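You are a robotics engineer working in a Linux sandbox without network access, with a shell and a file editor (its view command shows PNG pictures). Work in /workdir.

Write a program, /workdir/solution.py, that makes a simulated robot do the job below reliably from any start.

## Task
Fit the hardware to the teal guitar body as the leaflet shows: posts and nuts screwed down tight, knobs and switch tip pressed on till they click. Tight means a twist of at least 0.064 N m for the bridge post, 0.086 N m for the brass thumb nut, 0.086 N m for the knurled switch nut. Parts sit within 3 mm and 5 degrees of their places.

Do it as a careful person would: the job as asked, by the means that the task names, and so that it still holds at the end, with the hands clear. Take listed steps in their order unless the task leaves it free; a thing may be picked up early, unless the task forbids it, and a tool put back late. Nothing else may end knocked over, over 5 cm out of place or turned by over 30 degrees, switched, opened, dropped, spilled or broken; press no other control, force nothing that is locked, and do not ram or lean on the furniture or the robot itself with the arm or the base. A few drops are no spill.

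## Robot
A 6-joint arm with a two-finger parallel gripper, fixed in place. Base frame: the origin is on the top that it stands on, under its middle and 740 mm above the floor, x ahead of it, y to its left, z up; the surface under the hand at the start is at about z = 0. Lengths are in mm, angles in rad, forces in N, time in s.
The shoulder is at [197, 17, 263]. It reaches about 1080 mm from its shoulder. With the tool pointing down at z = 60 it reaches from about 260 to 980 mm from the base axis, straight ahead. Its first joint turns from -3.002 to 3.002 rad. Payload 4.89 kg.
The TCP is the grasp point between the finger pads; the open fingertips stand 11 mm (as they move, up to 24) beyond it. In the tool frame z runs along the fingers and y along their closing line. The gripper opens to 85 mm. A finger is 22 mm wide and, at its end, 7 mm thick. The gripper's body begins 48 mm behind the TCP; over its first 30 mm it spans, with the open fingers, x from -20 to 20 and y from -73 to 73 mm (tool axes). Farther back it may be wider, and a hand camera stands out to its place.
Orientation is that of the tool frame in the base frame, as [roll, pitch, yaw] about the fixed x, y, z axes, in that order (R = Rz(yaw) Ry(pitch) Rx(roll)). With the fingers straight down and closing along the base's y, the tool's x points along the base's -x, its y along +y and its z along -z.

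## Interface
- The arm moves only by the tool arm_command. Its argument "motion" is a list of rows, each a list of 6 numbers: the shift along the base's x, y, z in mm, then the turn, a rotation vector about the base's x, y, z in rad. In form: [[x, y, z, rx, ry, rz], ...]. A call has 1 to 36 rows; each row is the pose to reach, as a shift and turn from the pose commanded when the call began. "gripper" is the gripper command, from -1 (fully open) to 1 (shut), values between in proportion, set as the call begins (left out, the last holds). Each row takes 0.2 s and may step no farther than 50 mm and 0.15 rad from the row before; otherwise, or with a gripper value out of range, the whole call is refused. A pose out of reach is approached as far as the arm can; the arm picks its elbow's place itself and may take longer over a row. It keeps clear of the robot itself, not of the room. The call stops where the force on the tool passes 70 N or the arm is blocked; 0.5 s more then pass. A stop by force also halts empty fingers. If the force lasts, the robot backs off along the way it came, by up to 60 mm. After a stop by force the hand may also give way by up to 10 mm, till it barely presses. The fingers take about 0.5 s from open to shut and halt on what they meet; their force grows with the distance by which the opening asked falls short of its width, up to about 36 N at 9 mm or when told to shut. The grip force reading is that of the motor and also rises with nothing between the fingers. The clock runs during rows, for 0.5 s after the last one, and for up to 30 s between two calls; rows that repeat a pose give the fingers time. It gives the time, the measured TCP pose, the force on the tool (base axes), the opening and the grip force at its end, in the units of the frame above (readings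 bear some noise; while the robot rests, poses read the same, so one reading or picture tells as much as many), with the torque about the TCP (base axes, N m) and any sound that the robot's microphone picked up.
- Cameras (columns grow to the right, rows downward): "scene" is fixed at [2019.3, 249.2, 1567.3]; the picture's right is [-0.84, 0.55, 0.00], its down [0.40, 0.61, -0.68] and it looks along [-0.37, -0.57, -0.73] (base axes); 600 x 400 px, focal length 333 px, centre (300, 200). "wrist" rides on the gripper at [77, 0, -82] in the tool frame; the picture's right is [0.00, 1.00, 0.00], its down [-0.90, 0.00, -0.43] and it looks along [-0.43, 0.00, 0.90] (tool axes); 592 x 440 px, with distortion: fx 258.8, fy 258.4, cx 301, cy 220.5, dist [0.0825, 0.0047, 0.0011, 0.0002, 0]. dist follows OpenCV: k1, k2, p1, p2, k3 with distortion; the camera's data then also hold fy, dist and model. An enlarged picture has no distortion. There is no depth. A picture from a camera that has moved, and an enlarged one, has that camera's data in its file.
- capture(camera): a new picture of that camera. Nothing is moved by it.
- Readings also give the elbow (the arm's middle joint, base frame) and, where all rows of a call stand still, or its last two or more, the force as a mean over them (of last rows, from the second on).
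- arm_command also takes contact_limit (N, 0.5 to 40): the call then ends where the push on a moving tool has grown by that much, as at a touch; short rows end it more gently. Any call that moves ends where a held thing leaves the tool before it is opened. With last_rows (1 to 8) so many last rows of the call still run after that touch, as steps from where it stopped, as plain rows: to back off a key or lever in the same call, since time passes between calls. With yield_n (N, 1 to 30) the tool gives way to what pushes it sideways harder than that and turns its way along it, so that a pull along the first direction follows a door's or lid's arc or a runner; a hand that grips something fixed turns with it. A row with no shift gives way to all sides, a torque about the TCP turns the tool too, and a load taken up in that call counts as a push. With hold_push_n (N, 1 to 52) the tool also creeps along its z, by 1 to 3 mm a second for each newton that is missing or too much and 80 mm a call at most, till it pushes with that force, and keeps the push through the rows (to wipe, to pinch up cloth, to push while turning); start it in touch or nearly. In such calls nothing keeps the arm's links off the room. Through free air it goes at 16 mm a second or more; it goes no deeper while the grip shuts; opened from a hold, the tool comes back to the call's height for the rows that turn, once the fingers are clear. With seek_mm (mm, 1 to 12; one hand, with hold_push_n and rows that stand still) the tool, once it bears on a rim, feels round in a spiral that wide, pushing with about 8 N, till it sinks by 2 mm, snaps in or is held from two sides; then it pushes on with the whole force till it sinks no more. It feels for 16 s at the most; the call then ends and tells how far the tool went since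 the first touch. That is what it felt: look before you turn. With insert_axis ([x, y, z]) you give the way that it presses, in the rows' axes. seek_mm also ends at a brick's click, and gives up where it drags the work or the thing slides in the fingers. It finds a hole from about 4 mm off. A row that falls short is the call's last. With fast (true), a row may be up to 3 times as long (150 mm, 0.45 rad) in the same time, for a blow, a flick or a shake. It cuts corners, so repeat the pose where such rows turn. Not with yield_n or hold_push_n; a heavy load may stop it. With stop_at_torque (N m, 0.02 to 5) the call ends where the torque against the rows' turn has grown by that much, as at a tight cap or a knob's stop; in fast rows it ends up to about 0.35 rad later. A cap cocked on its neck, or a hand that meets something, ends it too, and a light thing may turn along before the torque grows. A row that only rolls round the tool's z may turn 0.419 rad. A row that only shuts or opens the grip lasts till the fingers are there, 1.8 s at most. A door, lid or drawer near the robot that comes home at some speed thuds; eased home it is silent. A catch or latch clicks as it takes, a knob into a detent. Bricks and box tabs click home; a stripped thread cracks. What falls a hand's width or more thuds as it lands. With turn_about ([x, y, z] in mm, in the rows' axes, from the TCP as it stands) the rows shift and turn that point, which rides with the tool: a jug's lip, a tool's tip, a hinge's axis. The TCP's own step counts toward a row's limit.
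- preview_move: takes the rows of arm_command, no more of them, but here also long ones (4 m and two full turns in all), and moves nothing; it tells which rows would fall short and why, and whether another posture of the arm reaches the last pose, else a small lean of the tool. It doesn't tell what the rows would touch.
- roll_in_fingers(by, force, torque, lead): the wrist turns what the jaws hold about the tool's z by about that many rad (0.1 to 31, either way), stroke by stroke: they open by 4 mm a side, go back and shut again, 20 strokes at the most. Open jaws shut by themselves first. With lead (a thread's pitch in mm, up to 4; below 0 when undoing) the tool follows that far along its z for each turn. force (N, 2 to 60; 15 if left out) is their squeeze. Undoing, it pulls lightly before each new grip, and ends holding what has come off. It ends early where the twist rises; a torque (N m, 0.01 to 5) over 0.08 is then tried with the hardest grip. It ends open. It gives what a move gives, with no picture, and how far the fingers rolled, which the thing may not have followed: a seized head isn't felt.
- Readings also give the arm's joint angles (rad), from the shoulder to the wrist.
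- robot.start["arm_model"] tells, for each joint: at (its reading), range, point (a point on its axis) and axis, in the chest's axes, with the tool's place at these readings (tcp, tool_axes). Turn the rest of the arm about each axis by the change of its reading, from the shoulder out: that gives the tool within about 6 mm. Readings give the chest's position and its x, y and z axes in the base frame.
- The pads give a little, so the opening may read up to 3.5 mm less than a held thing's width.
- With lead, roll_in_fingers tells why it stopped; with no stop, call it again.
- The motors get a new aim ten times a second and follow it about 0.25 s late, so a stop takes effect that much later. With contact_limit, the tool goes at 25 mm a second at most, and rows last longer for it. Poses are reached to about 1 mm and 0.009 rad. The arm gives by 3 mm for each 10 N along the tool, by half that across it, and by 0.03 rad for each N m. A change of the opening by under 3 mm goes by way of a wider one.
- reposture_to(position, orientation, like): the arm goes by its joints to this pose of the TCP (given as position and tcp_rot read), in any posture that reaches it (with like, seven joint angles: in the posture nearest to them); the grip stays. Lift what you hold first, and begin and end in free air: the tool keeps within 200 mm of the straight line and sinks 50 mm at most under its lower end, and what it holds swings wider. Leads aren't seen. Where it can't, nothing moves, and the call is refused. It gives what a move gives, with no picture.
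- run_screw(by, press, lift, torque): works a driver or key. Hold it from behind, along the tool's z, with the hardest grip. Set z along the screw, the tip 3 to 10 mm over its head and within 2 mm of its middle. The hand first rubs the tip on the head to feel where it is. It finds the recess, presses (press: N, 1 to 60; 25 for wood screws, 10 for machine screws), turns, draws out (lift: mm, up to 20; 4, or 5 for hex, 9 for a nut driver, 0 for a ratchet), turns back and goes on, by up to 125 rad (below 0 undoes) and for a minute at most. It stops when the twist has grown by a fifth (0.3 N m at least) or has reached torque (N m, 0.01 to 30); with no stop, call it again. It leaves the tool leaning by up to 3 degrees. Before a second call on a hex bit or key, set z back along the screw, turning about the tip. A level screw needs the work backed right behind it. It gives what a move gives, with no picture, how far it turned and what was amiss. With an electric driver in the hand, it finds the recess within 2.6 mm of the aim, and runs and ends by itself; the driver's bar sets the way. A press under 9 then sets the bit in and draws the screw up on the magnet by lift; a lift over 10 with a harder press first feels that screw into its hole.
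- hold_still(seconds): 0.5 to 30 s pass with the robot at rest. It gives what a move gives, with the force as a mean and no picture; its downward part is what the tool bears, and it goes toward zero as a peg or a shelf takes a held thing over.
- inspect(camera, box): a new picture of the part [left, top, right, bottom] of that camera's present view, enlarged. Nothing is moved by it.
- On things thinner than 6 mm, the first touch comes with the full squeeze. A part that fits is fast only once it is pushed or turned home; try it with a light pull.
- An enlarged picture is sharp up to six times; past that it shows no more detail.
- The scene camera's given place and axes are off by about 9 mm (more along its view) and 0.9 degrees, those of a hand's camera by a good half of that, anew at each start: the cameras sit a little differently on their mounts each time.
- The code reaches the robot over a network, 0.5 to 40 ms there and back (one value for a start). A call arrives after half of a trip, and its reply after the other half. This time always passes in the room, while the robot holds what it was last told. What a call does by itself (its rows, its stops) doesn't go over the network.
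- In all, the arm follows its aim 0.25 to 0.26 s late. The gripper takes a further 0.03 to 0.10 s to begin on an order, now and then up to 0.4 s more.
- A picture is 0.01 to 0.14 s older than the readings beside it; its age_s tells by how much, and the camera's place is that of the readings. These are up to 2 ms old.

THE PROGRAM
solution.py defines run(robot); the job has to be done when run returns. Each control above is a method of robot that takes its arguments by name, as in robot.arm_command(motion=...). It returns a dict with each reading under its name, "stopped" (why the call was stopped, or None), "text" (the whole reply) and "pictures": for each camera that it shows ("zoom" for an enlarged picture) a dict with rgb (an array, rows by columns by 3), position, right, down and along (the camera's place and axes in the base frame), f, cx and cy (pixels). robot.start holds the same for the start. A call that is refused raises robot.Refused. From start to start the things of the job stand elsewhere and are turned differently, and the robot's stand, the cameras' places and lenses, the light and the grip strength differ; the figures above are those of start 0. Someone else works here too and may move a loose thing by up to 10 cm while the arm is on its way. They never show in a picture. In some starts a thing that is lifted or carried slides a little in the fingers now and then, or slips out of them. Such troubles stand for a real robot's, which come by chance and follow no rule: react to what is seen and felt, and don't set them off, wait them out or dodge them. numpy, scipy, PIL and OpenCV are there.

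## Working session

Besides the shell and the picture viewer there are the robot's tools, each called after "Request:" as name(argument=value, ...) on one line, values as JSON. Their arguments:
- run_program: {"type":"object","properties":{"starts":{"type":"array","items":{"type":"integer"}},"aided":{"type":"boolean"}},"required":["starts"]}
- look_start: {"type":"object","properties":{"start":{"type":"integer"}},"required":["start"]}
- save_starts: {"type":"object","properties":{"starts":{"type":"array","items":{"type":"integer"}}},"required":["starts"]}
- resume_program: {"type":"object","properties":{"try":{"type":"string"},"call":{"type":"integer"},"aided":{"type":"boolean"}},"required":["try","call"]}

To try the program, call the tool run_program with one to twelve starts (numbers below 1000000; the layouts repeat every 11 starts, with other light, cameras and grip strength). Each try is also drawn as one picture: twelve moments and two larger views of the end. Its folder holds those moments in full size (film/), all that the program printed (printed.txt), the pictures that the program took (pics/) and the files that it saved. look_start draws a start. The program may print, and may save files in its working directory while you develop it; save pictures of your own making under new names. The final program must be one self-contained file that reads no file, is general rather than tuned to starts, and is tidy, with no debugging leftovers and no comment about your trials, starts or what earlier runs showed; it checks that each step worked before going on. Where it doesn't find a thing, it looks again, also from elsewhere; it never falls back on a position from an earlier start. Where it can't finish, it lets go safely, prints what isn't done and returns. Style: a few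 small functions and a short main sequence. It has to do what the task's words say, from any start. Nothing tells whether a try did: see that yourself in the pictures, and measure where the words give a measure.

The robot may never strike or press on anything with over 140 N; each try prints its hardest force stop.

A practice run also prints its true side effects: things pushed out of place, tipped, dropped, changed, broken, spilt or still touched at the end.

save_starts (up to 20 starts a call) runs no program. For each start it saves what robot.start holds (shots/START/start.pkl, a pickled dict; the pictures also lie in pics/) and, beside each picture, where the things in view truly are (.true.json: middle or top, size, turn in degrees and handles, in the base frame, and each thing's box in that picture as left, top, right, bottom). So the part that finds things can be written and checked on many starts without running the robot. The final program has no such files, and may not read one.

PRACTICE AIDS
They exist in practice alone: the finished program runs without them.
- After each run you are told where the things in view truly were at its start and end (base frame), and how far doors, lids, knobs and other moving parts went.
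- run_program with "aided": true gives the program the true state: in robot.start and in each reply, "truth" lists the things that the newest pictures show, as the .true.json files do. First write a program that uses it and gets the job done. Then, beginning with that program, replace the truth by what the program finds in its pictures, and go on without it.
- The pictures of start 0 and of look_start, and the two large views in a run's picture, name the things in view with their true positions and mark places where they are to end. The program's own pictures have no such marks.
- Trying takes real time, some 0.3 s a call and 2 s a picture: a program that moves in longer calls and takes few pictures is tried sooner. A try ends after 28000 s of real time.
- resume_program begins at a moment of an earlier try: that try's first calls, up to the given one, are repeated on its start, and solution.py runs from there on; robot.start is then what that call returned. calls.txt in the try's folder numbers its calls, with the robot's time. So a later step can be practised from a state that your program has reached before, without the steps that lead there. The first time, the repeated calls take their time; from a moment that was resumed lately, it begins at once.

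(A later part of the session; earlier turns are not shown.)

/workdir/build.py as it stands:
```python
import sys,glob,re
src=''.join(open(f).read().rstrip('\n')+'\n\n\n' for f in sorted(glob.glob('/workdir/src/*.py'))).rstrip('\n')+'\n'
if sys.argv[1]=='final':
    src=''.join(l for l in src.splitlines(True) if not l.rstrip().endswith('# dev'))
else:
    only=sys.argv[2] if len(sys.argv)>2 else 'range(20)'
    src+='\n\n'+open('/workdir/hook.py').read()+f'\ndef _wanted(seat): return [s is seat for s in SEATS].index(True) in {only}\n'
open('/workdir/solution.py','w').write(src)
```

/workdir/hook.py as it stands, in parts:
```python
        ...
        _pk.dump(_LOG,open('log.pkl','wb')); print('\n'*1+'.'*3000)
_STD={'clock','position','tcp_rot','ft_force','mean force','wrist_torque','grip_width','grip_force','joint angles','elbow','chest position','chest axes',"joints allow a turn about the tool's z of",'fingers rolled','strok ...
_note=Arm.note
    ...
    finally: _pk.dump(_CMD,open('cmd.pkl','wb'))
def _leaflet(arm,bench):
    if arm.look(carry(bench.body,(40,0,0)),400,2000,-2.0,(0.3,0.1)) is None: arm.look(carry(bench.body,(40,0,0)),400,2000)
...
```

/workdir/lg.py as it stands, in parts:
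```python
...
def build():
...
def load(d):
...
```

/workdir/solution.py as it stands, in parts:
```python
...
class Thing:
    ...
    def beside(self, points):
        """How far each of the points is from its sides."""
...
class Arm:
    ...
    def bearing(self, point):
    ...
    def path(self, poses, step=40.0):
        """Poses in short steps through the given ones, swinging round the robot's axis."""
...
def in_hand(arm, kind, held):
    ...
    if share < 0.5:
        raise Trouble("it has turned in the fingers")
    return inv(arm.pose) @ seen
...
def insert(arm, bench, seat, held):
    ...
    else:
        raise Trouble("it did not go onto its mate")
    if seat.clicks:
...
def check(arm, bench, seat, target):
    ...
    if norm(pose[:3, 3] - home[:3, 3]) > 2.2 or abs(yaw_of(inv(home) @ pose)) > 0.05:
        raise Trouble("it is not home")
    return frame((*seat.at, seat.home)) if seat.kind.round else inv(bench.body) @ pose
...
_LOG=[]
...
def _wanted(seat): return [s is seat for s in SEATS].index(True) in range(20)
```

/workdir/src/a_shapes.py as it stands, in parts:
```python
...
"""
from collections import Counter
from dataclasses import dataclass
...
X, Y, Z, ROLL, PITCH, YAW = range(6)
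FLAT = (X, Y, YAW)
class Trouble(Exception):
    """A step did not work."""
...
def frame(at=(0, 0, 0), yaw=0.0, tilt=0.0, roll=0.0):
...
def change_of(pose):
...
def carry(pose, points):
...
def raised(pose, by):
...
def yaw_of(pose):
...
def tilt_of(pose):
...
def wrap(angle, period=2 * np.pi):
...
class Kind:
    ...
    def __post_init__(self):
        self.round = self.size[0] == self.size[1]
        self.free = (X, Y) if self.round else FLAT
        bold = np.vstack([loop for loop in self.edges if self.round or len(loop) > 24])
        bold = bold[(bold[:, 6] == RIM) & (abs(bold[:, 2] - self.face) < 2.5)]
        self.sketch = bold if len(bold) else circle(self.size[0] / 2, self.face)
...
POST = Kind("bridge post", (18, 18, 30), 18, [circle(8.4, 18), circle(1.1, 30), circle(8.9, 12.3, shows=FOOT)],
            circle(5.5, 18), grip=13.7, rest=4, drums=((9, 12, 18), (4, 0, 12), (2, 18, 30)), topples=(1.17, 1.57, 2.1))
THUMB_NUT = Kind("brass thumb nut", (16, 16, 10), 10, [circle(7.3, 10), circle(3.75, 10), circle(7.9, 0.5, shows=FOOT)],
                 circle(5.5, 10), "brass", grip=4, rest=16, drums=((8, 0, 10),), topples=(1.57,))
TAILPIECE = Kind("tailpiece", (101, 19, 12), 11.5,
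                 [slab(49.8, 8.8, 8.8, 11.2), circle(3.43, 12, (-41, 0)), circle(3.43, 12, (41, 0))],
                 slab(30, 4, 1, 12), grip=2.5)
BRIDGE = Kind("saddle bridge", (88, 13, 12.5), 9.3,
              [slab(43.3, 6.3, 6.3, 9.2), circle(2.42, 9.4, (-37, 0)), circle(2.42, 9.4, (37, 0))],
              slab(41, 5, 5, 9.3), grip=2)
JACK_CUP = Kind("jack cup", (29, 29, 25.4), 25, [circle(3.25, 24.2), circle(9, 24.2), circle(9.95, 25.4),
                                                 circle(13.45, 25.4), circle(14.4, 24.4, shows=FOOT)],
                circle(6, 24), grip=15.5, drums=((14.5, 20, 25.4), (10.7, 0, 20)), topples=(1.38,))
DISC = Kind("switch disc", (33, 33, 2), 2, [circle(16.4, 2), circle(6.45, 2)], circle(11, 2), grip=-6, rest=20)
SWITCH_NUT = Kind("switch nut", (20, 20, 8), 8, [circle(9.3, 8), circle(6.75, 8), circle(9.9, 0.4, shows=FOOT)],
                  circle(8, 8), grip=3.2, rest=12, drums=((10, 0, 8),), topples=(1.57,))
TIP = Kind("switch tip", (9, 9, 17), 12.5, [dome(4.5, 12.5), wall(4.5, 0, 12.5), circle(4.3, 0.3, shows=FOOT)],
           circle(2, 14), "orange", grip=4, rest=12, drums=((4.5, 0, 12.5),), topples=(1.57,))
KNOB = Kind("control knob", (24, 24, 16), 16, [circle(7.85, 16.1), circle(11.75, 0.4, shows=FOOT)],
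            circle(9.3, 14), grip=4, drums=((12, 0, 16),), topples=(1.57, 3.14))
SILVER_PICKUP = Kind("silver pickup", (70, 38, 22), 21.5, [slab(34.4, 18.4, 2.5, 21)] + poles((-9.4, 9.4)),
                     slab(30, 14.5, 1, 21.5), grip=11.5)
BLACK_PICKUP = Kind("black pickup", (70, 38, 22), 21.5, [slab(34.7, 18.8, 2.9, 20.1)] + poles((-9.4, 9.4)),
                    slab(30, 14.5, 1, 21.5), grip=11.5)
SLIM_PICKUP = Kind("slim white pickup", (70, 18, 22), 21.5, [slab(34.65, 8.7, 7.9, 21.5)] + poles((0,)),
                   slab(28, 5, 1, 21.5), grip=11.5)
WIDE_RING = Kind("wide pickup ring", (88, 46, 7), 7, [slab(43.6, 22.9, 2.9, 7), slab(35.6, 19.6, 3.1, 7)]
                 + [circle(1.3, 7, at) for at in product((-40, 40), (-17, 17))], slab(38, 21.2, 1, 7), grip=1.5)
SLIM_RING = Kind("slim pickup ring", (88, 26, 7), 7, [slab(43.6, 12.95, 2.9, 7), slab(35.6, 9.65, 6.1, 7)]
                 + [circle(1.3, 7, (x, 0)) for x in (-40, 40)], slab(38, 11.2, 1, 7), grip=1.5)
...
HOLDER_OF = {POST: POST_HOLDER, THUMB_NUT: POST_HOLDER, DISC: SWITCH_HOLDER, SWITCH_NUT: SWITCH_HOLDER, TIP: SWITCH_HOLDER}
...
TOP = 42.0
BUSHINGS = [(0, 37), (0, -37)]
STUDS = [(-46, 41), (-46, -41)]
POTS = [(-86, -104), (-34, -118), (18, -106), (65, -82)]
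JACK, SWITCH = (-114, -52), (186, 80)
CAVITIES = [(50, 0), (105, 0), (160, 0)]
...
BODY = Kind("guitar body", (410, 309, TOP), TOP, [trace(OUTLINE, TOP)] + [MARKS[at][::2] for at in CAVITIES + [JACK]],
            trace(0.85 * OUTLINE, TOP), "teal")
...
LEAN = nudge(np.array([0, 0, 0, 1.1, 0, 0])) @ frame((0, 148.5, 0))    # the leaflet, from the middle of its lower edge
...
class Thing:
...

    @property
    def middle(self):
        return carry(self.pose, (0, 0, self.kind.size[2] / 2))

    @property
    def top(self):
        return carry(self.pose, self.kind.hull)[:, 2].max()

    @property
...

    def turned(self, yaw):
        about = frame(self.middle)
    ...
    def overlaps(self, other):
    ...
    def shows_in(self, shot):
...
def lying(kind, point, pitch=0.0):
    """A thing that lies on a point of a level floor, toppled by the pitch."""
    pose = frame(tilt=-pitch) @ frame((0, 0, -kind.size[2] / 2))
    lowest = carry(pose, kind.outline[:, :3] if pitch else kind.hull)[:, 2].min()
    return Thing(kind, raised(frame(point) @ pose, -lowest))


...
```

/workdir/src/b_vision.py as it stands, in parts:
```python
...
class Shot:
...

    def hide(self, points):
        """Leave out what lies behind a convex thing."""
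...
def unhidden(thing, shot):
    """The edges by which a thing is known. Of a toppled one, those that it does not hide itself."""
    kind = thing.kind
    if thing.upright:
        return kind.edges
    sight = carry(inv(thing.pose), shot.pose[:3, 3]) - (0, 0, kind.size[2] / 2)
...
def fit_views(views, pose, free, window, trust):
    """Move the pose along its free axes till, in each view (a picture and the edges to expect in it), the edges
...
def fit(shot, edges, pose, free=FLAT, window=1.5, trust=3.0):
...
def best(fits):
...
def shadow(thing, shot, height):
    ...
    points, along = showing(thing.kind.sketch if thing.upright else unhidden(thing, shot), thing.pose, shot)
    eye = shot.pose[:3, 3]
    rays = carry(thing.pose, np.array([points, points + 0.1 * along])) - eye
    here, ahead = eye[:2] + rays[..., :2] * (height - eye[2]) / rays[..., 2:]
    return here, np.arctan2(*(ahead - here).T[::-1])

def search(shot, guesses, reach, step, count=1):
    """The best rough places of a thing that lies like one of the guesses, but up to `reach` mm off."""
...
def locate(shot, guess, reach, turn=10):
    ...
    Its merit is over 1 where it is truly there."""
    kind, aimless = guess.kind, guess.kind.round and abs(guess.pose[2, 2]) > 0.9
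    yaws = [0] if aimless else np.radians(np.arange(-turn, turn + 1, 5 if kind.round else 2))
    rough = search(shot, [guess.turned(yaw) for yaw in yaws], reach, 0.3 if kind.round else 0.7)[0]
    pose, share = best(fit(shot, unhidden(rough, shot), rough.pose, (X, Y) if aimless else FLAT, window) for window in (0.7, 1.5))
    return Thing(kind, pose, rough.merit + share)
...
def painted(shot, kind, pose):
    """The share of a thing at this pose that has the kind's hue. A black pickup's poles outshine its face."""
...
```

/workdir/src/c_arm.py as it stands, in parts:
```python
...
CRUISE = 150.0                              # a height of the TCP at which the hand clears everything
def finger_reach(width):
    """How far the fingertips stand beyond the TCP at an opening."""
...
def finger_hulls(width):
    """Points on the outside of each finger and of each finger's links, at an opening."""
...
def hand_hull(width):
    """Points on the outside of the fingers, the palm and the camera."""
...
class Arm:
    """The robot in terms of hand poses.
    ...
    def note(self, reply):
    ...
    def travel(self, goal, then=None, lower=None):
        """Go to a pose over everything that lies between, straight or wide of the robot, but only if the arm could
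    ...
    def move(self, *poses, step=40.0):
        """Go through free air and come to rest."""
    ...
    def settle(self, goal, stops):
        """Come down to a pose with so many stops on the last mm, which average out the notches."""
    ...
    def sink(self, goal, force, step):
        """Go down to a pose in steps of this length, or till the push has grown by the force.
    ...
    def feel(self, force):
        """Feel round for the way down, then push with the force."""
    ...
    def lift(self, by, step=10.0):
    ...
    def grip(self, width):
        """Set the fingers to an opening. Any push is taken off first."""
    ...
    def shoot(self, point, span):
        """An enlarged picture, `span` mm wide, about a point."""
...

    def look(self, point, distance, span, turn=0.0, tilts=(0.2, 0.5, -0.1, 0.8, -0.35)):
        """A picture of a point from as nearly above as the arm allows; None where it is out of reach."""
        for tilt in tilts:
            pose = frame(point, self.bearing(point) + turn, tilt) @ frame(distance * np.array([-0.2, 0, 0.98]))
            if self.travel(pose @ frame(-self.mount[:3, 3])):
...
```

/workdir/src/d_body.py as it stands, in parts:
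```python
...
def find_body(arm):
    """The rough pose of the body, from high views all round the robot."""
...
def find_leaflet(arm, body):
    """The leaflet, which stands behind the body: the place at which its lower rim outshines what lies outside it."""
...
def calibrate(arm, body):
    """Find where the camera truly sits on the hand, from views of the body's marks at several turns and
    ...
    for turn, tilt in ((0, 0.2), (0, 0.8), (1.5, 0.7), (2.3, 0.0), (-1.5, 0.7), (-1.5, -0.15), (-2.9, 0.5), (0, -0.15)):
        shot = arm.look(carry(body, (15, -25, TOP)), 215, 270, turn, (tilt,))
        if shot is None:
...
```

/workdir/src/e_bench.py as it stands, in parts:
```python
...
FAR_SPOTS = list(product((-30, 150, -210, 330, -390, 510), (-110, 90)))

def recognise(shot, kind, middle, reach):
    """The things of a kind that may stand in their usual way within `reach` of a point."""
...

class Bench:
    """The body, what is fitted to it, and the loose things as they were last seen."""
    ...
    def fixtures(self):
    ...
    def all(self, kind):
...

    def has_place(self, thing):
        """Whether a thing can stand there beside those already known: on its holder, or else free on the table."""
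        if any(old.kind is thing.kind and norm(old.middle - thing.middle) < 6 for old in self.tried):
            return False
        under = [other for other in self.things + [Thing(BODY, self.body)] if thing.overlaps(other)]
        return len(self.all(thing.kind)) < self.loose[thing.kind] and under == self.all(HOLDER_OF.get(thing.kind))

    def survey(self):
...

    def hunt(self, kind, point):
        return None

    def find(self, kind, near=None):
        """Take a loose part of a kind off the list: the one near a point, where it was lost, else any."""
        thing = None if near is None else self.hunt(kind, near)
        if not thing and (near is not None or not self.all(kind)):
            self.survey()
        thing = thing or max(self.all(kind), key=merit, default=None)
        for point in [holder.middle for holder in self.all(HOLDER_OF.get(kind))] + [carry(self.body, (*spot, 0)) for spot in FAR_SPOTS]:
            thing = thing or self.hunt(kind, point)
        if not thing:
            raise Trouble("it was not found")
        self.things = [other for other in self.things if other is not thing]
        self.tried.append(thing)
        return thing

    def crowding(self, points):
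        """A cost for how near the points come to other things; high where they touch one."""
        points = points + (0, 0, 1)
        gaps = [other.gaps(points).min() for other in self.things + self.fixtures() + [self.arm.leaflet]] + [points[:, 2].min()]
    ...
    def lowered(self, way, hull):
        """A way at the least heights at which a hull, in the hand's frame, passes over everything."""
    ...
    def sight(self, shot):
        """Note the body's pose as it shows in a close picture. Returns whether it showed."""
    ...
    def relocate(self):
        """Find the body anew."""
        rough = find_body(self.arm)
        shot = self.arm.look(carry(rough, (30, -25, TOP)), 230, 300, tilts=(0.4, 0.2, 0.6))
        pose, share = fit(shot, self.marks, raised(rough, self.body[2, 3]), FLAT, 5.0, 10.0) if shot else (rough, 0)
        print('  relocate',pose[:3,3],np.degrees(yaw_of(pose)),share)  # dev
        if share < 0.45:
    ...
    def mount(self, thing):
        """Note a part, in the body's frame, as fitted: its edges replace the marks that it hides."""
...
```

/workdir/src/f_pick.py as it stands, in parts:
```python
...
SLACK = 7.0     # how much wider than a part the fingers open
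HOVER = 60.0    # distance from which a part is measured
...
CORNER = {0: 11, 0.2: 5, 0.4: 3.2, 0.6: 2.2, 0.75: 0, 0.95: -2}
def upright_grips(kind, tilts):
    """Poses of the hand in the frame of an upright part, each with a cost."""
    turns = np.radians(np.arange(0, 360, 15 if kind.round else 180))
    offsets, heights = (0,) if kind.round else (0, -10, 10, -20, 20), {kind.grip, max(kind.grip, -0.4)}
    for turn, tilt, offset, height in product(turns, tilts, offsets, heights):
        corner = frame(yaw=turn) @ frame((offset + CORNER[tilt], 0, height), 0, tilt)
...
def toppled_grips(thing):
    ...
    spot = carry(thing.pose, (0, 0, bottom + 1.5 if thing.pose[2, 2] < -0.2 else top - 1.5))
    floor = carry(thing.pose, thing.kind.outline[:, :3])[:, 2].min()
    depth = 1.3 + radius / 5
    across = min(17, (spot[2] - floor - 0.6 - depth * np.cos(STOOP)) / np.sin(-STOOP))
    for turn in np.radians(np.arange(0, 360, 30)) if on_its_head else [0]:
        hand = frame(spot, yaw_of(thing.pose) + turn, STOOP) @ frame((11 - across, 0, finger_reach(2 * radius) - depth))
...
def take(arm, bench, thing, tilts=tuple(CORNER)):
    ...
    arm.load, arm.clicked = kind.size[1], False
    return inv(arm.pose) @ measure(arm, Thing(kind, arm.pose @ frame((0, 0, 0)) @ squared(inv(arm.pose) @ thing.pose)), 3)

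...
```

```bash
cd /workdir && grep -h -B3 -A3 STUCK runs/021_start1*/printed.txt | cut -c1-170 | head -90; grep -h -A12 "^control knob\|^switch tip" runs/021_start110/printed.txt | grep -v "measure\|grip\|survey" | cut -c1-170 | head -60
```

```text
  body 116 [ 0.81 -0.43] -0.05 0.87 [ 310.19 -478.06] 89.86
   above [-0.75 -0.   43.75] -0.21 [-0.13  0.05 -1.58] [0.0, 0.0, -0.05] 38.0 
   sunk [-0.25  0.44 40.75] -0.21 [-0.5  0.1 -2.2] [0.02, 0.03, 0.01] 38.0 stopped in row 6: the force on the tool 
  STUCK
   >> 1412.4 the tool went since the first touch: [-0.6, 1.6, 0.5]
   >> 1412.4 stopped in row 4: it sank and bears again, or is held from two sides; the commanded pose is now the measured one
   felt [ 0.19 -0.44 32.55] -0.09 [-0.94 -0.08  5.18] [-0.01, 0.01, 0.0] 38.0 stopped in row 4: it sank and bears agai
--
  body 160 [-0.03  0.21] 0.17 0.9 [ 310.84 -476.81] 89.96
   above [-0.42 -0.44 72.45] 0.03 [-0.5   0.99  7.06] [0.02, 0.03, 0.0] 9.0 
   sunk [ 0.48 -1.47 72.05] 0.12 [ 0.3 -0.2  5.4] [-0.02, 0.05, 0.0] 9.0 stopped in row 5: the force on the tool 
  STUCK
   >> 1552.6 the tool went since the first touch: [3.9, -0.6, -16.0]
   >> 1552.6 stopped in row 4: it sank and bears again, or is held from two sides; the commanded pose is now the measured one
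   felt [ 4.61 -1.87 56.18] 0.06 [0.63 0.36 5.76] [0.04, 0.04, 0.0] 9.0 stopped in row 4: it sank and bears agai
--
   above [ 1.08 -1.6  44.43] -0.0 [ 0.06  0.05 -0.21] [0.02, 0.0, 0.04] 18.1 
   >> 1654.8 stops so far: 1, the hardest at 70 N
   sunk [ 1.33 -1.13 41.84] -0.12 [0.6 0.2 1.3] [-0.03, 0.02, -0.02] 18.1 stopped in row 8: the force on the tool 
  STUCK
   >> 1660.8 the tool went since the first touch: [0.3, 1.6, 0.2]
   >> 1660.8 stops so far: 1, the hardest at 70 N
   >> 1660.8 stopped in row 4: it sank and bears again, or is held from two sides; the commanded pose is now the measured one
--
   above [ 0.31  1.51 58.73] -0.23 [ 0.1  -0.34 -0.23] [-0.01, -0.03, 0.01] 23.1 
   >> 1996.6 stops so far: 1, the hardest at 70 N
   sunk [ 0.1   2.7  55.73] -0.23 [0.1 1.1 0.8] [0.02, 0.02, -0.02] 23.1 stopped in row 8: the force on the tool 
  STUCK
   >> 2002.2 the tool went since the first touch: [-2.7, -0.6, -11.0]
   >> 2002.2 heard: snap
   >> 2002.2 stops so far: 1, the hardest at 70 N
--
  body 100 [-0.45 -0.7 ] -0.01 0.94 [ 310.26 -478.8 ] 90.26
   above [-0.26 -0.51 64.85] 0.14 [0.32 0.01 0.52] [-0.01, 0.05, 0.02] 12.7 
   sunk [-0.18 -0.14 63.05] 0.15 [-0.4  0.7 -0.5] [0.0, 0.0, -0.02] 12.7 stopped in row 6: the force on the tool 
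  STUCK
   >> 1195.5 the tool went since the first touch: [1.7, 0.0, -12.2]
   >> 1195.5 stopped in row 4: it sank and bears again, or is held from two sides; the commanded pose is now the measured one
   felt [-2.33 -0.44 51.05] -0.01 [0.06 0.62 6.09] [-0.02, 0.0, -0.03] 12.7 stopped in row 4: it sank and bears agai
--
  body 120 [-0.19 -1.08] -0.09 0.58 [529.28 260.15] 180.0
   above [ 0.15  0.72 56.78] -0.06 [ 0.24 -0.05  0.02] [0.02, -0.01, 0.0] 26.4 
   sunk [ 1.03  0.39 48.17] -0.05 [0.2 0.2 2.3] [-0.06, -0.02, 0.02] 26.4 stopped in row 12: the force on the tool
  STUCK
   >> 1264.5 the tool went since the first touch: [-0.4, -2.9, -7.4]
   >> 1264.5 stopped in row 4: it sank and bears again, or is held from two sides; the commanded pose is now the measured one
   felt [-0.43  0.73 40.61] -0.7 [-0.33 -0.47  7.22] [0.02, 0.01, 0.0] 26.4 stopped in row 4: it sank and bears agai
--
  body 20 [0.41 0.33] -0.11 0.85 [ 310.02 -479.9 ] 90.56
   above [ 0.26 -0.47 45.77] 0.13 [ 0.15 -0.03 -0.45] [-0.01, -0.02, 0.02] 17.9 
   sunk [ 0.24 -1.97 43.87] 0.13 [-0.5 -0.3  0.8] [0.04, 0.04, 0.01] 17.9 stopped in row 4: the force on the tool 
  STUCK
   >> 158.6 the tool went since the first touch: [-0.4, -2.5, -7.0]
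   >> 158.6 stopped in row 4: it sank and bears again, or is held from two sides; the commanded pose is now the measured one
   felt [ 0.06  0.64 36.77] 0.13 [-0.35  1.31  7.42] [0.0, 0.0, 0.0] 17.6 stopped in row 4: it sank and bears agai
switch tip (186, 80) 1589.9
  width 9.1 [-0.02 -0.01  0.02] [ 0.46 -0.14 -0.15]
  in hand [ 10.85  -0.11 -29.02] [ 0.04 -0.01 -0.   -0.    0.   -0.  ] 1.0 9.1
  body 159 [-0.55  0.39] 0.23 0.94 [ 310.76 -478.06] 90.02
   above [ 0.36  0.81 70.33] 0.0 [ 0.01 -0.29  0.06] [0.03, -0.02, 0.0] 9.1 
   sunk [ 0.05  0.16 61.68] 0.13 [-3.2  -3.22  6.08] [-0.06, 0.15, 0.04] 9.1 
   >> 1628.8 heard: snap
   pressed [ 0.25  0.15 57.69] 0.07 [-4.05  1.91 17.15] [0.03, 0.21, -0.03] 9.1 
   pressed [ 0.61  0.01 52.35] 0.12 [-0.1   5.72 20.47] [0.1, 0.17, -0.02] 8.8 
--
control knob (-86, -104) 1635.9
  width 23.1 [-0.15  0.01  0.69] [-0.03  0.24  0.21]
  in hand [  7.11  -0.26 -29.07] [ 0.05  0.07  0.   -0.    0.    0.  ] 0.97 23.1
  body 166 [-0.83  1.32] -0.34 0.93 [ 309.95 -478.28] 89.68
   above [-0.8  -0.04 57.15] -0.04 [0.03 0.13 0.01] [0.01, 0.01, 0.0] 23.1 
   sunk [-0.34 -0.15 46.35] 0.04 [2.44 3.37 1.48] [0.04, -0.02, -0.01] 23.1 
   >> 1668.3 heard: snap
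   pressed [-0.01  0.02 45.35] -0.07 [ 1.15  4.75 13.77] [0.15, -0.06, 0.0] 23.1 
   pressed [ 0.45 -0.08 38.54] 0.05 [-0.87  9.91 18.88] [0.18, -0.01, 0.0] 23.1 
--
control knob (-34, -118) 1675.7
  width 24.0 [-0.01  0.02 -0.18] [0.12 0.23 0.62]
  in hand [  0.23  -0.16 -28.6 ] [ 0.05  0.07  0.   -0.   -0.    0.  ] 0.88 24.0
  body 173 [ 0.62 -0.07] 0.05 0.8 [ 309.99 -477.75] 89.73
   above [ 0.61  0.49 58.15] 0.1 [-0.12  0.12 -0.39] [-0.03, 0.03, -0.02] 24.0 
   sunk [ 0.01  0.19 46.15] 0.1 [-0.13 -0.23  0.72] [-0.02, 0.02, 0.01] 24.0 
   >> 1712.3 heard: snap
   pressed [-0.09  0.11 44.85] -0.42 [-1.96  3.64 12.07] [0.14, 0.04, 0.03] 24.0 
   pressed [-0.85  0.28 37.75] 0.16 [ 0.31  5.18 17.24] [0.09, 0.02, 0.03] 24.0 
--
control knob (18, -106) 1719.5
  width 23.4 [-0.03 -0.08 -0.21] [ 0.22 -0.26  0.02]
  in hand [  0.46  -0.06 -28.  ] [ 0.15 -0.12  0.    0.   -0.    0.  ] 0.87 23.4
  body 180 [-0.29 -0.15] -0.28 0.75 [ 310.06 -477.52] 89.44
   above [ 0.17  0.47 59.04] -0.13 [-0.04 -0.17 -0.38] [0.01, -0.04, -0.01] 23.4 
   sunk [ 0.35 -0.07 46.65] 0.44 [2.42 0.62 1.5 ] [0.04, -0.06, -0.01] 23.4 
   >> 1752.8 heard: snap
   pressed [ 0.29 -0.21 45.15] -0.07 [ 1.03  3.96 12.41] [0.09, -0.05, -0.01] 23.4 
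   pressed [ 0.06 -0.27 39.35] 0.16 [ 0.54  5.27 17.57] [0.13, -0.01, 0.03] 22.8 
--
control knob (65, -82) 1760.2
  width 23.5 [0.27 0.16 0.8 ] [ 0.15 -0.32  0.42]
  in hand [  0.09  -0.09 -28.4 ] [ 0.06  0.03  0.   -0.   -0.   -0.  ] 0.9 23.5
  body 187 [-0.02  0.12] 0.3 0.63 [ 310.27 -477.96] 89.74
   above [-0.29  0.01 58.75] 0.15 [-0.05 -0.22 -0.26] [-0.02, -0.03, 0.0] 23.5 
   sunk [-0.05  0.35 48.15] -0.37 [-1.17  2.41  1.25] [0.07, 0.03, -0.04] 23.5 
   >> 1793.4 heard: snap
   pressed [ 0.35 -0.15 45.15] -0.37 [-2.9   5.71 11.74] [0.11, 0.09, 0.04] 23.5 
   pressed [-1.3   0.   39.05] 0.26 [-2.61  8.72 17.45] [0.18, 0.09, -0.01] 22.9 
```

```bash
cd /workdir && python - <<'F'
import re
p='src/f_pick.py'; s=open(p).read()
i=s.index("    return inv(arm.pose) @ measure(arm, Thing(kind, arm.pose @ frame((0, 0, 0))")
s=s[:i]+'''    squared = thing.pose @ frame(yaw=yaw_of(inv(thing.pose) @ arm.pose))
    return inv(arm.pose) @ measure(arm, Thing(kind, squared), 3)


def withdraw(arm, by=22):
    """Rise off a peg or out of a hole, then go back along the fingers."""
    clear = raised(arm.aim, 14)
    arm.move(clear, clear @ frame((0, 0, by)), step=10)


def bring(arm, bench, kind, held, places):
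    """Carry a held part, low over everything, to above the easiest of the places. Returns that place."""
    open_hand = hand_hull(kind.size[1] + SLACK)
    hull = np.vstack([open_hand, carry(held, kind.hull), carry(held, kind.paint)])
    hands = [place @ inv(held) for place in places]
    for hand in sorted(hands, key=lambda hand: awkwardness(arm, bench, hand) + bench.crowding(carry(hand, open_hand))):
        if arm.travel(raised(hand, 40), hand, lambda way: bench.lowered(way, hull)):
            return hand @ held
    raise Trouble("its place is out of reach")


def set_down(arm, bench, thing, held):
    """Put a held part back where it lay, as nearly upright as the hand can lean."""
    kind = thing.kind
    place = lying(kind, (*thing.middle[:2], thing.bottom), max(tilt_of(inv(held)) - max(CORNER), 0))
    places = [place.turned(yaw_of(thing.pose) + turn).pose for turn in kind.turns]
    hand = bring(arm, bench, kind, held, places) @ inv(held)
    arm.settle(raised(hand, 14), 2)
    arm.sink(hand, 6, 2)
'''
s=s.replace('''    turns = np.radians(np.arange(0, 360, 15 if kind.round else 180))
    offsets, heights''','''    offsets, heights''').replace("in product(turns, tilts, offsets, heights)","in product(kind.turns, tilts, offsets, heights)")
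s=s.replace('''    floor = carry(thing.pose, thing.kind.outline[:, :3])[:, 2].min()
''','').replace("(spot[2] - floor - 0.6","(spot[2] - thing.bottom - 0.6")
s=s.replace("for turn in np.radians(np.arange(0, 360, 30)) if on_its_head else [0]:","for turn in thing.kind.turns if on_its_head else [0]:")
s=s.replace("    kind = thing.kind\n    hold = approach(arm, bench, thing, tilts)\n","    kind, hold = thing.kind, approach(arm, bench, thing, tilts)\n")
open(p,'w').write(s)

p='src/a_shapes.py'; s=open(p).read()
s=s.replace('''        self.free = (X, Y) if self.round else FLAT
''','''        self.free = (X, Y) if self.round else FLAT
        self.turns = np.radians(np.arange(0, 360, 15 if self.round else 180))     # some that leave it the same
''')
s=s.replace('''    @property
    def upright(self):''','''    @property
    def bottom(self):
        return carry(self.pose, self.kind.hull if self.upright else self.kind.outline[:, :3])[:, 2].min()

    @property
    def upright(self):''')
s=s.replace('''    pose = frame(tilt=-pitch) @ frame((0, 0, -kind.size[2] / 2))
    lowest = carry(pose, kind.outline[:, :3] if pitch else kind.hull)[:, 2].min()
    return Thing(kind, raised(frame(point) @ pose, -lowest))
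''','''    thing = Thing(kind, frame(point, 0, -pitch) @ frame((0, 0, -kind.size[2] / 2)))
    return Thing(kind, raised(thing.pose, point[2] - thing.bottom))
''')
s=s.replace('''    def turned(self, yaw):''','''    @property
    def aimless(self):
        return self.kind.round and abs(self.pose[2, 2]) > 0.9

    def moved(self, middle):
        return Thing(self.kind, frame(middle - self.middle) @ self.pose)

    def turned(self, yaw):''')
open(p,'w').write(s)

p='src/b_vision.py'; s=open(p).read()
s=s.replace('''    def hide(self, points):''','''    def behind(self, point, z):
        """The point at a height on the line of sight through another."""
        ray = point - self.pose[:3, 3]
        return point + ray * (z - point[2]) / ray[2]

    def hide(self, points):''')
s=s.replace('''    eye = shot.pose[:3, 3]
    rays = carry(thing.pose, np.array([points, points + 0.1 * along])) - eye
    here, ahead = eye[:2] + rays[..., :2] * (height - eye[2]) / rays[..., 2:]
''','''    here, ahead = shot.behind(carry(thing.pose, np.array([points, points + 0.1 * along])), height)[..., :2]
''')
s=s.replace('''    def behind(self, point, z):
        """The point at a height on the line of sight through another."""
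        ray = point - self.pose[:3, 3]
        return point + ray * (z - point[2]) / ray[2]
''','''    def behind(self, points, z):
        """The points at a height that the camera sees in line with the given ones."""
        rays = points - self.pose[:3, 3]
        return points + rays * (z - points[..., 2:]) / rays[..., 2:]
''')
s=s.replace('''    kind, aimless = guess.kind, guess.kind.round and abs(guess.pose[2, 2]) > 0.9
    yaws = [0] if aimless else''','''    kind, free = guess.kind, (X, Y) if guess.aimless else FLAT
    yaws = [0] if guess.aimless else''').replace("(X, Y) if aimless else FLAT, window)","free, window)")
open(p,'w').write(s)

p='src/e_bench.py'; s=open(p).read()
i=s.index('def recognise'); j=s.index('class Bench')
s=s[:i]+'''def headings(thing):
    """A thing turned in all ways that look different."""
    degrees = [0] if thing.aimless else np.arange(0, 360, 12) if thing.kind.round else np.arange(0, 180, 4)
    return [thing.turned(yaw) for yaw in np.radians(degrees)]


def recognise(shot, kind, middle, reach):
    """The things of a kind that may stand in their usual way within `reach` of a point."""
    for rough in search(shot, headings(lying(kind, (*middle[:2], kind.rest))), reach, 0.8 if kind.round else 1.7, 6):
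        if rough.merit > 0.3 and rough.shows_in(shot):
            pose, share = fit(shot, kind.edges, rough.pose, kind.free, 2.5)
            if share > 0.6 and rough.merit + share > 1.25 and painted(shot, kind, pose) > 0.5:
                yield Thing(kind, pose, rough.merit + share)


def recognise_fallen(shot, kind, middle, reach):
    """The things of a kind that may lie within `reach` of a point, at any height and on any side."""
    for level, pitch in product(range(0, 66, 12), (0, *kind.topples)):
        guess = lying(kind, (0, 0, level), pitch)
        rough = search(shot, headings(guess.moved(shot.behind(middle, guess.middle[2]))), reach, 0.5 if kind.round else 1.2)[0]
        if rough.merit > 0.25 and rough.shows_in(shot) and painted(shot, kind, rough.pose) > 0.4:
            pose, share = fit(shot, unhidden(rough, shot), rough.pose, (X, Y, Z, YAW), 1.5, 10.0)
            yield Thing(kind, pose, rough.merit + share)


def triangulate(thing, first, second):
    """A thing that shows in one picture, at the height and lean at which it shows in another too."""
    views = [(shot, unhidden(thing, shot)) for shot in (first, second)]
    guesses = [thing.moved(first.behind(thing.middle, thing.middle[2] + by)).pose for by in np.arange(-30, 31, 2)]
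    level, leaning = (best(fit_views(views, guess, free, 1.5, 10.0) for guess in guesses)
                      for free in ((X, Y, Z, YAW), range(6) if thing.upright else (X, Y, Z, PITCH, YAW)))
    return Thing(thing.kind, *(leaning if leaning[1] > level[1] + 0.1 else level))


'''+s[j:]
s=s.replace('''    def has_place(self, thing):
        """Whether a thing can stand there beside those already known: on its holder, or else free on the table."""
        if any(old.kind is thing.kind and norm(old.middle - thing.middle) < 6 for old in self.tried):
            return False
        under = [other for other in self.things + [Thing(BODY, self.body)] if thing.overlaps(other)]
        return len(self.all(thing.kind)) < self.loose[thing.kind] and under == self.all(HOLDER_OF.get(thing.kind))
''','''    def worth_trying(self, thing):
        return sum(old.kind is thing.kind and norm(old.middle - thing.middle) < 6 for old in self.tried) < 3

    def has_place(self, thing):
        """Whether a thing can stand there beside those already known: on its holder, or else free on the table."""
        under = [other for other in self.things + [Thing(BODY, self.body)] if thing.overlaps(other)]
        return (len(self.all(thing.kind)) < self.loose[thing.kind] and under == self.all(HOLDER_OF.get(thing.kind))
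                and self.worth_trying(thing))
''')
s=s.replace('''    def hunt(self, kind, point):
        return None
''','''    def hunt(self, kind, point):
        """A part that may have fallen near a point, or None."""
        point, leads = np.r_[point[:2], 20], []
        if not self.arm.look(point, 280, 2000):
            return None
        for tile in point + list(product((-60, 0, 60), (-60, 0, 60), [0])):
            shot = self.arm.shoot(tile, 1.35 * max(kind.size) + 125)
            for other in self.things + self.fixtures():
                if other.kind is kind or other.kind.drums:
                    shot.hide(carry(other.pose, other.kind.hull))
            leads += [(thing, shot) for thing in sorted(recognise_fallen(shot, kind, tile, 32), key=merit)[-2:]]
        for thing, shot in sorted(leads, key=lambda lead: -lead[0].merit)[:4]:
            print('  lead',shot.idx,thing.middle,round(tilt_of(thing.pose),2),round(np.degrees(yaw_of(thing.pose))),round(thing.merit,2))  # dev
            aslant = thing.merit > 0.9 and self.arm.look(thing.middle, 190, 1.35 * max(kind.size) + 60, (1.2, -1.2, 0), (0.7, -0.3))
            thing = aslant and triangulate(thing, shot, aslant)
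            if thing: print('    both',aslant.idx,thing.middle,round(tilt_of(thing.pose),2),round(thing.pose[2,1],2),round(np.degrees(yaw_of(thing.pose))),round(thing.merit,2),'bottom',round(thing.bottom,1))  # dev
            if thing and thing.merit > 0.5 and thing.bottom > -4 and self.worth_trying(thing):
                return thing
        return None
''')
s=s.replace('''        for point in [holder.middle for holder in self.all(HOLDER_OF.get(kind))] + [carry(self.body, (*spot, 0)) for spot in FAR_SPOTS]:
            thing = thing or self.hunt(kind, point)
''','''        spots = [holder.middle for holder in self.all(HOLDER_OF.get(kind))] + [carry(self.body, (*spot, 0)) for spot in FAR_SPOTS]
        for point in spots if near is None else sorted(spots, key=lambda spot: norm(spot - near)):
            thing = thing or self.hunt(kind, point)
''')
s=s.replace("            print('  relocate'","            print('  relocate'")
s=s.replace("230, 300, tilts=(0.4, 0.2, 0.6))","230, 300, tilts=(0.4, 0.2, 0.6))")
open(p,'w').write(s)

p='src/c_arm.py'; s=open(p).read()
s=s.replace('''    def look(self, point, distance, span, turn=0.0, tilts=(0.2, 0.5, -0.1, 0.8, -0.35)):''','''    def look(self, point, distance, span, turns=(0.0,), tilts=(0.2, 0.5, -0.1, 0.8, -0.35)):''')
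s=s.replace("        for tilt in tilts:\n            pose = frame(point, self.bearing","        for turn, tilt in product(turns, tilts):\n            pose = frame(point, self.bearing")
open(p,'w').write(s)
p='src/d_body.py'; s=open(p).read()
s=s.replace("215, 270, turn, (tilt,))","215, 270, (turn,), (tilt,))")
open(p,'w').write(s)
F
cat > src/g_place.py <<'F'
# ---------------------------------------------------------------- fitting

TWIST = 0.15    # N m to which posts and nuts are tightened


@dataclass(eq=False)
class Seat:
    kind: Kind
    at: tuple           # in the body's frame
    entry: float        # height of the part's underside when it meets its mate
    rests: float        # when it has gone as far as it goes freely
    home: float         # and in the end
    lead: float = 0.0   # pitch of its thread
    clicks: bool = False

    def pose(self, z, turn=0.0):
        return frame((*self.at, z), np.pi / 2 + turn)

    def bears(self, pose):
        """Whether a part at this pose, in the body's frame, sits on it."""
        square = pose[2, 2] > 0.996 and (self.kind.round or abs(wrap(yaw_of(pose) - np.pi / 2, np.pi)) < 0.05)
        return square and norm(pose[:2, 3] - self.at) < 2.2 and pose[2, 3] < self.rests + 2


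SEATS = [
    *(Seat(POST, at, 44, 37.2, 32, lead=1.25) for at in BUSHINGS),
    Seat(TAILPIECE, (-46, 0), 64, 46, 46),
    *(Seat(THUMB_NUT, at, 64, 64, 58, lead=1.0) for at in STUDS),
    Seat(JACK_CUP, JACK, TOP, 22, 22),
    Seat(BRIDGE, (0, 0), 62, 50, 50),
    Seat(DISC, SWITCH, 52, TOP, TOP),
    Seat(SWITCH_NUT, SWITCH, 52, 50.4, 44, lead=1.0),
    *(Seat(kind, at, TOP, 32, 32) for kind, at in zip((SILVER_PICKUP, SLIM_PICKUP, BLACK_PICKUP), CAVITIES)),
    *(Seat(kind, at, 54, TOP, TOP) for kind, at in zip((WIDE_RING, SLIM_RING, WIDE_RING), CAVITIES)),
    Seat(TIP, SWITCH, 68.7, 62, 59, clicks=True),
    *(Seat(KNOB, at, 56.2, 48, 45, clicks=True) for at in POTS),
]


def in_hand(arm, kind, held):
    """The pose in the hand of a part that is held upright. It may have slid along the pads."""
    pose = arm.pose @ held
    shot = arm.shoot(carry(pose, (0, 0, kind.face)), 1.35 * max(kind.size) + 15)
    seen, share = fit(shot, kind.edges, pose, kind.free, 1.0)
    print('  in hand',shot.idx,held[:3,3],change_of(inv(pose)@seen),round(share,2),arm.width)  # dev
    if share < 0.6 or norm(seen[:3, 3] - pose[:3, 3]) > 0.3:
        guesses = [pose @ frame((x, 0, z)) for x, z in product(range(-6, 7, 2), range(-8, 5, 2))]
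        seen, share = best(fit(shot, kind.edges, guess, (X, Z), 1.5, 10.0) for guess in guesses)
        print('  SLID',change_of(inv(pose)@seen),round(share,2))  # dev
    if share < 0.45:
        raise Trouble("it has turned in the fingers")
    return inv(arm.pose) @ seen


def line_up(arm, bench, seat, held):
    """Bring a held part over its seat and measure both. Returns the part's pose in the hand, and the hand's pose
    at which the part would stand on the table under its seat."""
    def bring_over():
        places = [bench.body @ seat.pose(seat.rests, turn) for turn in seat.kind.turns]
        return inv(bench.body) @ raised(bring(arm, bench, seat.kind, held, places), -seat.rests)

    place = bring_over()
    shot = arm.shoot(carry(bench.body, (*seat.at, TOP)), 200)
    shot.hide(carry(arm.pose @ held, seat.kind.hull))
    if not bench.sight(shot):
        bench.relocate()
        place = bring_over()
    held = in_hand(arm, seat.kind, held)
    return held, bench.body @ place @ inv(held)


def insert(arm, bench, seat, held):
    """Let a held part down onto its mate, as far as it goes or as the fingers have room."""
    for attempt in range(4):
        held, hand = line_up(arm, bench, seat, held)
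        above = arm.pose[2, 3] - hand[2, 3]
        lowest = max(seat.rests - 1.5, TOP + 1.5 - carry(inv(held), np.vstack(finger_hulls(arm.width)))[:, 2].min())
        enough = max(seat.rests, lowest) + np.clip(0.4 * (seat.entry - max(seat.rests, lowest)), 1.5, 3.5)

        def tell(tag):  # dev
            p=inv(hand@held)@arm.pose@held; print('  ',tag,p[:3,3],round(np.degrees(yaw_of(p)),2),round(arm.push,1),arm.width,(arm.stopped or '')[:20],'enough',round(enough,1))  # dev
        arm.move(raised(hand, above))
        arm.settle(raised(hand, seat.entry + 2), 3)
        tell('above')  # dev
        if lowest + arm.sink(raised(hand, lowest), 10, 1.2) > enough and attempt:
            tell('STUCK')  # dev
            arm.feel(12)
        tell('sunk')  # dev
        *aside, height = arm.pose[:3, 3] - hand[:3, 3]
        if height < enough and norm(aside) < 2.5:
            return
        print('  STUCK')  # dev
        arm.lift(above - height, 3)
    raise Trouble("it did not go onto its mate")


def deliver(arm, bench, seat, thing):
    """Take a loose part to its seat. The thing's pose follows it, also through a mishap."""
    held = take(arm, bench, thing)
    try:
        withdraw(arm)
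        if tilt_of(inv(held)) > 1.3:
            raise Trouble("it has to be turned over first")
        insert(arm, bench, seat, held)
    except Trouble:
        if arm.load:
            set_down(arm, bench, thing, held)
        raise
    finally:
        thing.pose = arm.pose @ held
    thing.pose = bench.body @ seat.pose(seat.rests)


def let_go(arm, kind, by=22):
    arm.grip(kind.size[1] + SLACK)
    withdraw(arm, by)


def screw_down(arm, bench, seat, thing):
    """Turn a part that sits on its thread till it is tight. The hand has to stand straight over it for that."""
    kind = seat.kind
    straight = carry(thing.pose, (0, 0, kind.grip + finger_reach(kind.size[1])))
    if not arm.load or arm.pose[2, 2] < 0.999 or norm(arm.pose[:3, 3] - straight) > 2:
        print('  regrip',arm.pose[:3,3]-straight)  # dev
        let_go(arm, kind)
        take(arm, bench, thing, tilts=(0,))
    arm.load = 0.0
    for _ in range(int((seat.rests - seat.home) / seat.lead * 2 * np.pi / 20 + 1.5)):
        arm.note(arm.robot.roll_in_fingers(by=20, force=20, torque=TWIST, lead=seat.lead))
        left = arm.pose[2, 3] - straight[2] + (inv(bench.body) @ thing.pose)[2, 3] - seat.home
        print('  rolled',arm.reply['fingers rolled'],(arm.pose[:3,3]-straight)[:2],round(left,1),arm.stopped)  # dev
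        if arm.stopped:
            break
    if "torque asked for" not in (arm.stopped or "") or left > 3:
        raise Trouble("it did not screw down tight")


def press_home(arm, bench, seat):
    """Press a part that sits on its shaft till it clicks: in the grip, or else on its top with the fingertips."""
    if arm.load and not arm.clicked:
        arm.sink(raised(arm.aim, seat.home - seat.rests - 4), 15, 0.7)
    if arm.clicked:
        return
    print('  PRESS on top')  # dev
    let_go(arm, seat.kind)
    tops = [bench.body @ seat.pose(seat.home + seat.kind.size[2] + finger_reach(0), turn) for turn in seat.kind.turns]
    for top in sorted(tops, key=lambda top: awkwardness(arm, bench, top)):
        if arm.travel(raised(top, 15), top):
            arm.grip(0)
            left = arm.sink(raised(top, -8), 28, 0.7) - 8
            print('  pressed',round(left,1),arm.push)  # dev
            if arm.clicked or abs(left) < 1:
                return
            break
    raise Trouble("it did not click")


def finish(arm, bench, seat, thing):
    """Fasten a part that sits on its seat, let go, and make sure that it is home."""
    if seat.lead:
        screw_down(arm, bench, seat, thing)
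    if seat.clicks:
        press_home(arm, bench, seat)
    if arm.load and not seat.clicks:
        let_go(arm, seat.kind)
        thing.pose = measure(arm, thing, 4)
        if not seat.bears(inv(bench.body) @ thing.pose):
            raise Trouble("it is not home")
    else:
        let_go(arm, seat.kind)
    bench.mount(Thing(seat.kind, seat.pose(seat.home) if seat.kind.round else inv(bench.body) @ thing.pose))


def install(arm, bench, seat):
    """Fit one part. After a mishap, go on from wherever it has come to lie."""
    near = None
    for _ in range(10):
        thing = bench.find(seat.kind, near)
        try:
            if not seat.bears(inv(bench.body) @ thing.pose):
                deliver(arm, bench, seat, thing)
            return finish(arm, bench, seat, thing)
        except Trouble as trouble:
            print(f"{seat.kind.name}: {trouble}, trying again")
            print('  TROUBLE at',arm.reply['clock'],arm.pose[:3,3],thing.middle)  # dev
            near = thing.middle
            back_off(arm, seat.kind)
    raise Trouble("it could not be fitted")


def back_off(arm, kind):
    with suppress(Trouble):
        let_go(arm, kind, HOVER)


def run(robot):
    arm, undone = Arm(robot), list(SEATS)
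    try:
        body = find_body(arm)
        arm.leaflet = find_leaflet(arm, body)
        print('leaflet',(inv(body)@arm.leaflet.pose@inv(LEAN))[:2,3],round(np.degrees(yaw_of(inv(body)@arm.leaflet.pose@inv(LEAN)))),arm.leaflet.merit)  # dev
        bench = Bench(arm, calibrate(arm, body), [seat.kind for seat in SEATS])
        print('body',bench.body[:3,3],np.degrees(yaw_of(bench.body)))  # dev
        for seat in SEATS:
            install(arm, bench, seat)
            undone.remove(seat)
        _last_look(arm, bench)  # dev
    except (Trouble, robot.Refused) as trouble:
        print(f"Stopped: {trouble}. Not fitted: {', '.join(seat.kind.name for seat in undone)}")
    with suppress(Trouble, robot.Refused):
        arm.lift(max(CRUISE - arm.pose[2, 3], 10), 30)
F
sed -i 's/^from collections import Counter$/from collections import Counter\nfrom contextlib import suppress/' src/a_shapes.py
python - <<'F'
s=open('/workdir/hook.py').read()
i=s.index('def _leaflet')
s=s[:i]+'''def _last_look(arm,bench):
    arm.look(carry(bench.body,(40,-20,TOP)),330,420,(1.5,0))
_install=install
def install(arm,bench,seat):
    if not _wanted(seat): return
    print('=====',seat.kind.name,seat.at,arm.reply['clock'])
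    try: return _install(arm,bench,seat)
    except Trouble as t: print('FAILED',t)
    except Exception:
        import traceback; print('FAILED',traceback.format_exc()); back_off(arm,seat.kind)
'''
open('/workdir/hook.py','w').write(s)
F
python build.py dev && python -c "import solution"; python - <<'F'
import json,glob
f=sorted(glob.glob('/workdir/shots/0/pics/*wrist*.true.json'))[0]
print(open(f).read()[:1500])
F
```

```text
{"time_s": 0.0, "things": [{"name": "black pickup", "centre": [426.0, -169.0, 11.0], "size": [38.0, 70.0, 22.0], "yaw": 95.0, "tilt": 0, "foot_top_z": [0.0, 22.0], "box": [465, 244, 509, 289]}, {"name": "wide pickup ring", "centre": [313.0, -147.0, 4.0], "size": [46.0, 88.0, 7.0], "yaw": 88.0, "tilt": 0, "foot_top_z": [0.0, 7.0], "box": [493, 167, 558, 227]}, {"name": "slim white pickup", "centre": [452.0, -58.0, 11.0], "size": [18.0, 70.0, 22.0], "yaw": 97.0, "tilt": 0, "foot_top_z": [0.0, 22.0], "box": [540, 260, 578, 304]}, {"name": "slim pickup ring", "centre": [341.0, -82.0, 4.0], "size": [26.0, 88.0, 7.0], "yaw": 97.0, "tilt": 0, "foot_top_z": [0.0, 7.0], "box": [546, 186, 591, 245]}, {"name": "silver pickup", "centre": [425.0, 6.0, 11.0], "size": [38.0, 70.0, 22.0], "yaw": 87.0, "tilt": 0, "foot_top_z": [0.0, 22.0], "box": [580, 245, 611, 292]}, {"name": "wide pickup ring", "centre": [296.0, -17.0, 4.0], "size": [46.0, 88.0, 7.0], "yaw": 82.0, "tilt": 0, "foot_top_z": [0.0, 7.0], "box": [596, 194, 609, 215]}, {"name": "saddle bridge", "centre": [423.0, -689.0, 6.0], "size": [13.0, 88.0, 12.0], "yaw": 98.0, "tilt": 0, "foot_top_z": [0.0, 13.0], "box": [151, 238, 179, 286]}, {"name": "tailpiece", "centre": [397.0, -754.0, 6.0], "size": [19.0, 101.0, 12.0], "yaw": 71.0, "tilt": 0, "foot_top_z": [0.0, 12.0], "box": [110, 222, 129, 277]}, {"name":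 "jack cup", "centre": [465.0, -813.0, 13.0], "size": [29.0, 29.0, 25.0], "yaw": 116.0, "tilt": 0, "foot_top_z": [0.0, 25.0], "bo
```

```bash
cd /workdir && python - <<'F'
p='src/e_bench.py'; s=open(p).read()
s=s.replace("if other.kind is kind or other.kind.drums:","if other.kind is kind or kind.drums and other.kind.drums and other.kind.hue == kind.hue:")
open(p,'w').write(s)
F
cat > drop.py <<'F'
# development experiment: let each part fall once on purpose
_DROP=dict(armed=False,rng=None,bench=None)
_install3=install
def install(arm,bench,seat):
    if _DROP['rng'] is None: _DROP['rng']=np.random.default_rng(int(arm.lens['rgb'].sum()))
    _DROP['armed']=True; _DROP['bench']=bench
    _install3(arm,bench,seat)
def _truth(arm,kind,at):
    arm.shoot(np.r_[at[:2],10],2000)
    for t in _LOG[-1]['truth'] or []:
        for t in (t['things'] if isinstance(t,dict) and 'things' in t else [t]):
            if isinstance(t,dict) and t['name']==kind.name and norm(np.array(t['centre'][:2])-at[:2])<150: print('  TRUTH',{k:v for k,v in t.items() if k!='box'})
_hunt=Bench.hunt
def _hunt2(self,kind,point):
    print('  hunt at',point,self.arm.reply['clock']); t0=_tm.process_time()
    r=_hunt(self,kind,point); print('  hunt took',round(_tm.process_time()-t0,1)); _truth(self.arm,kind,point); return r
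Bench.hunt=_hunt2
_bring=bring
def bring(arm,bench,kind,held,places):
    rng=_DROP['rng']
    if not _DROP['armed']: return _bring(arm,bench,kind,held,places)
    _DROP['armed']=False
    if kind.drums and rng.random()<TOPPLE:
        for _ in range(300):
            spot=np.r_[arm.pose[:2,3]+rng.uniform(-170,170,2),0]
            if not 330<norm(spot[:2]-arm.axis)<800 or min(t.beside([spot])[0] for t in bench.things+bench.fixtures()[:1])<45: continue
            t0=tilt_of(inv(held)); hand=frame((*spot[:2],62),arm.bearing(spot)+rng.uniform(-1,1),t0+1.25 if t0<0.1 else t0-1.25)
            if arm.travel(hand): break
        print('  DROP toppled at',(arm.pose@held)[:3,3])
    else:
        move=arm.move
        def half(*poses,**k):
            move(*poses[:max(int(len(poses)*rng.uniform(0.15,1.1)),1)],**k)
        arm.move=half
        try: _bring(arm,bench,kind,held,places)
        finally: del arm.move
        print('  DROP at',(arm.pose@held)[:3,3],'body frame',carry(inv(bench.body),(arm.pose@held)[:3,3]))
    arm.grip(kind.size[1]+12)
    raise Trouble('dropped on purpose')
F
cat > bd.sh <<'F'
# bd.sh "[indices]" topple_probability
cd /workdir && python build.py dev "$1" && echo "TOPPLE=$2" >> solution.py && cat drop.py >> solution.py && python -c "import solution"
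F
bash bd.sh "[5,15,16]" 1.0; python - <<'F'
import sys; sys.path.insert(0,'/workdir')
from lg import *
import pickle
L=pickle.load(open('/workdir/runs/021_start110/log.pkl','rb'))
print(type(L[20]['truth']), str(L[20]['truth'])[:300])
F
```

```text
<class 'list'> [{'name': 'black pickup', 'centre': [426.0, -169.0, 11.0], 'size': [38.0, 70.0, 22.0], 'yaw': 95.0, 'tilt': 0, 'foot_top_z': [0.0, 22.0]}, {'name': 'wide pickup ring', 'centre': [313.0, -147.0, 4.0], 'size': [46.0, 88.0, 7.0], 'yaw': 88.0, 'tilt': 0, 'foot_top_z': [0.0, 7.0]}, {'name': 'slim white p
```

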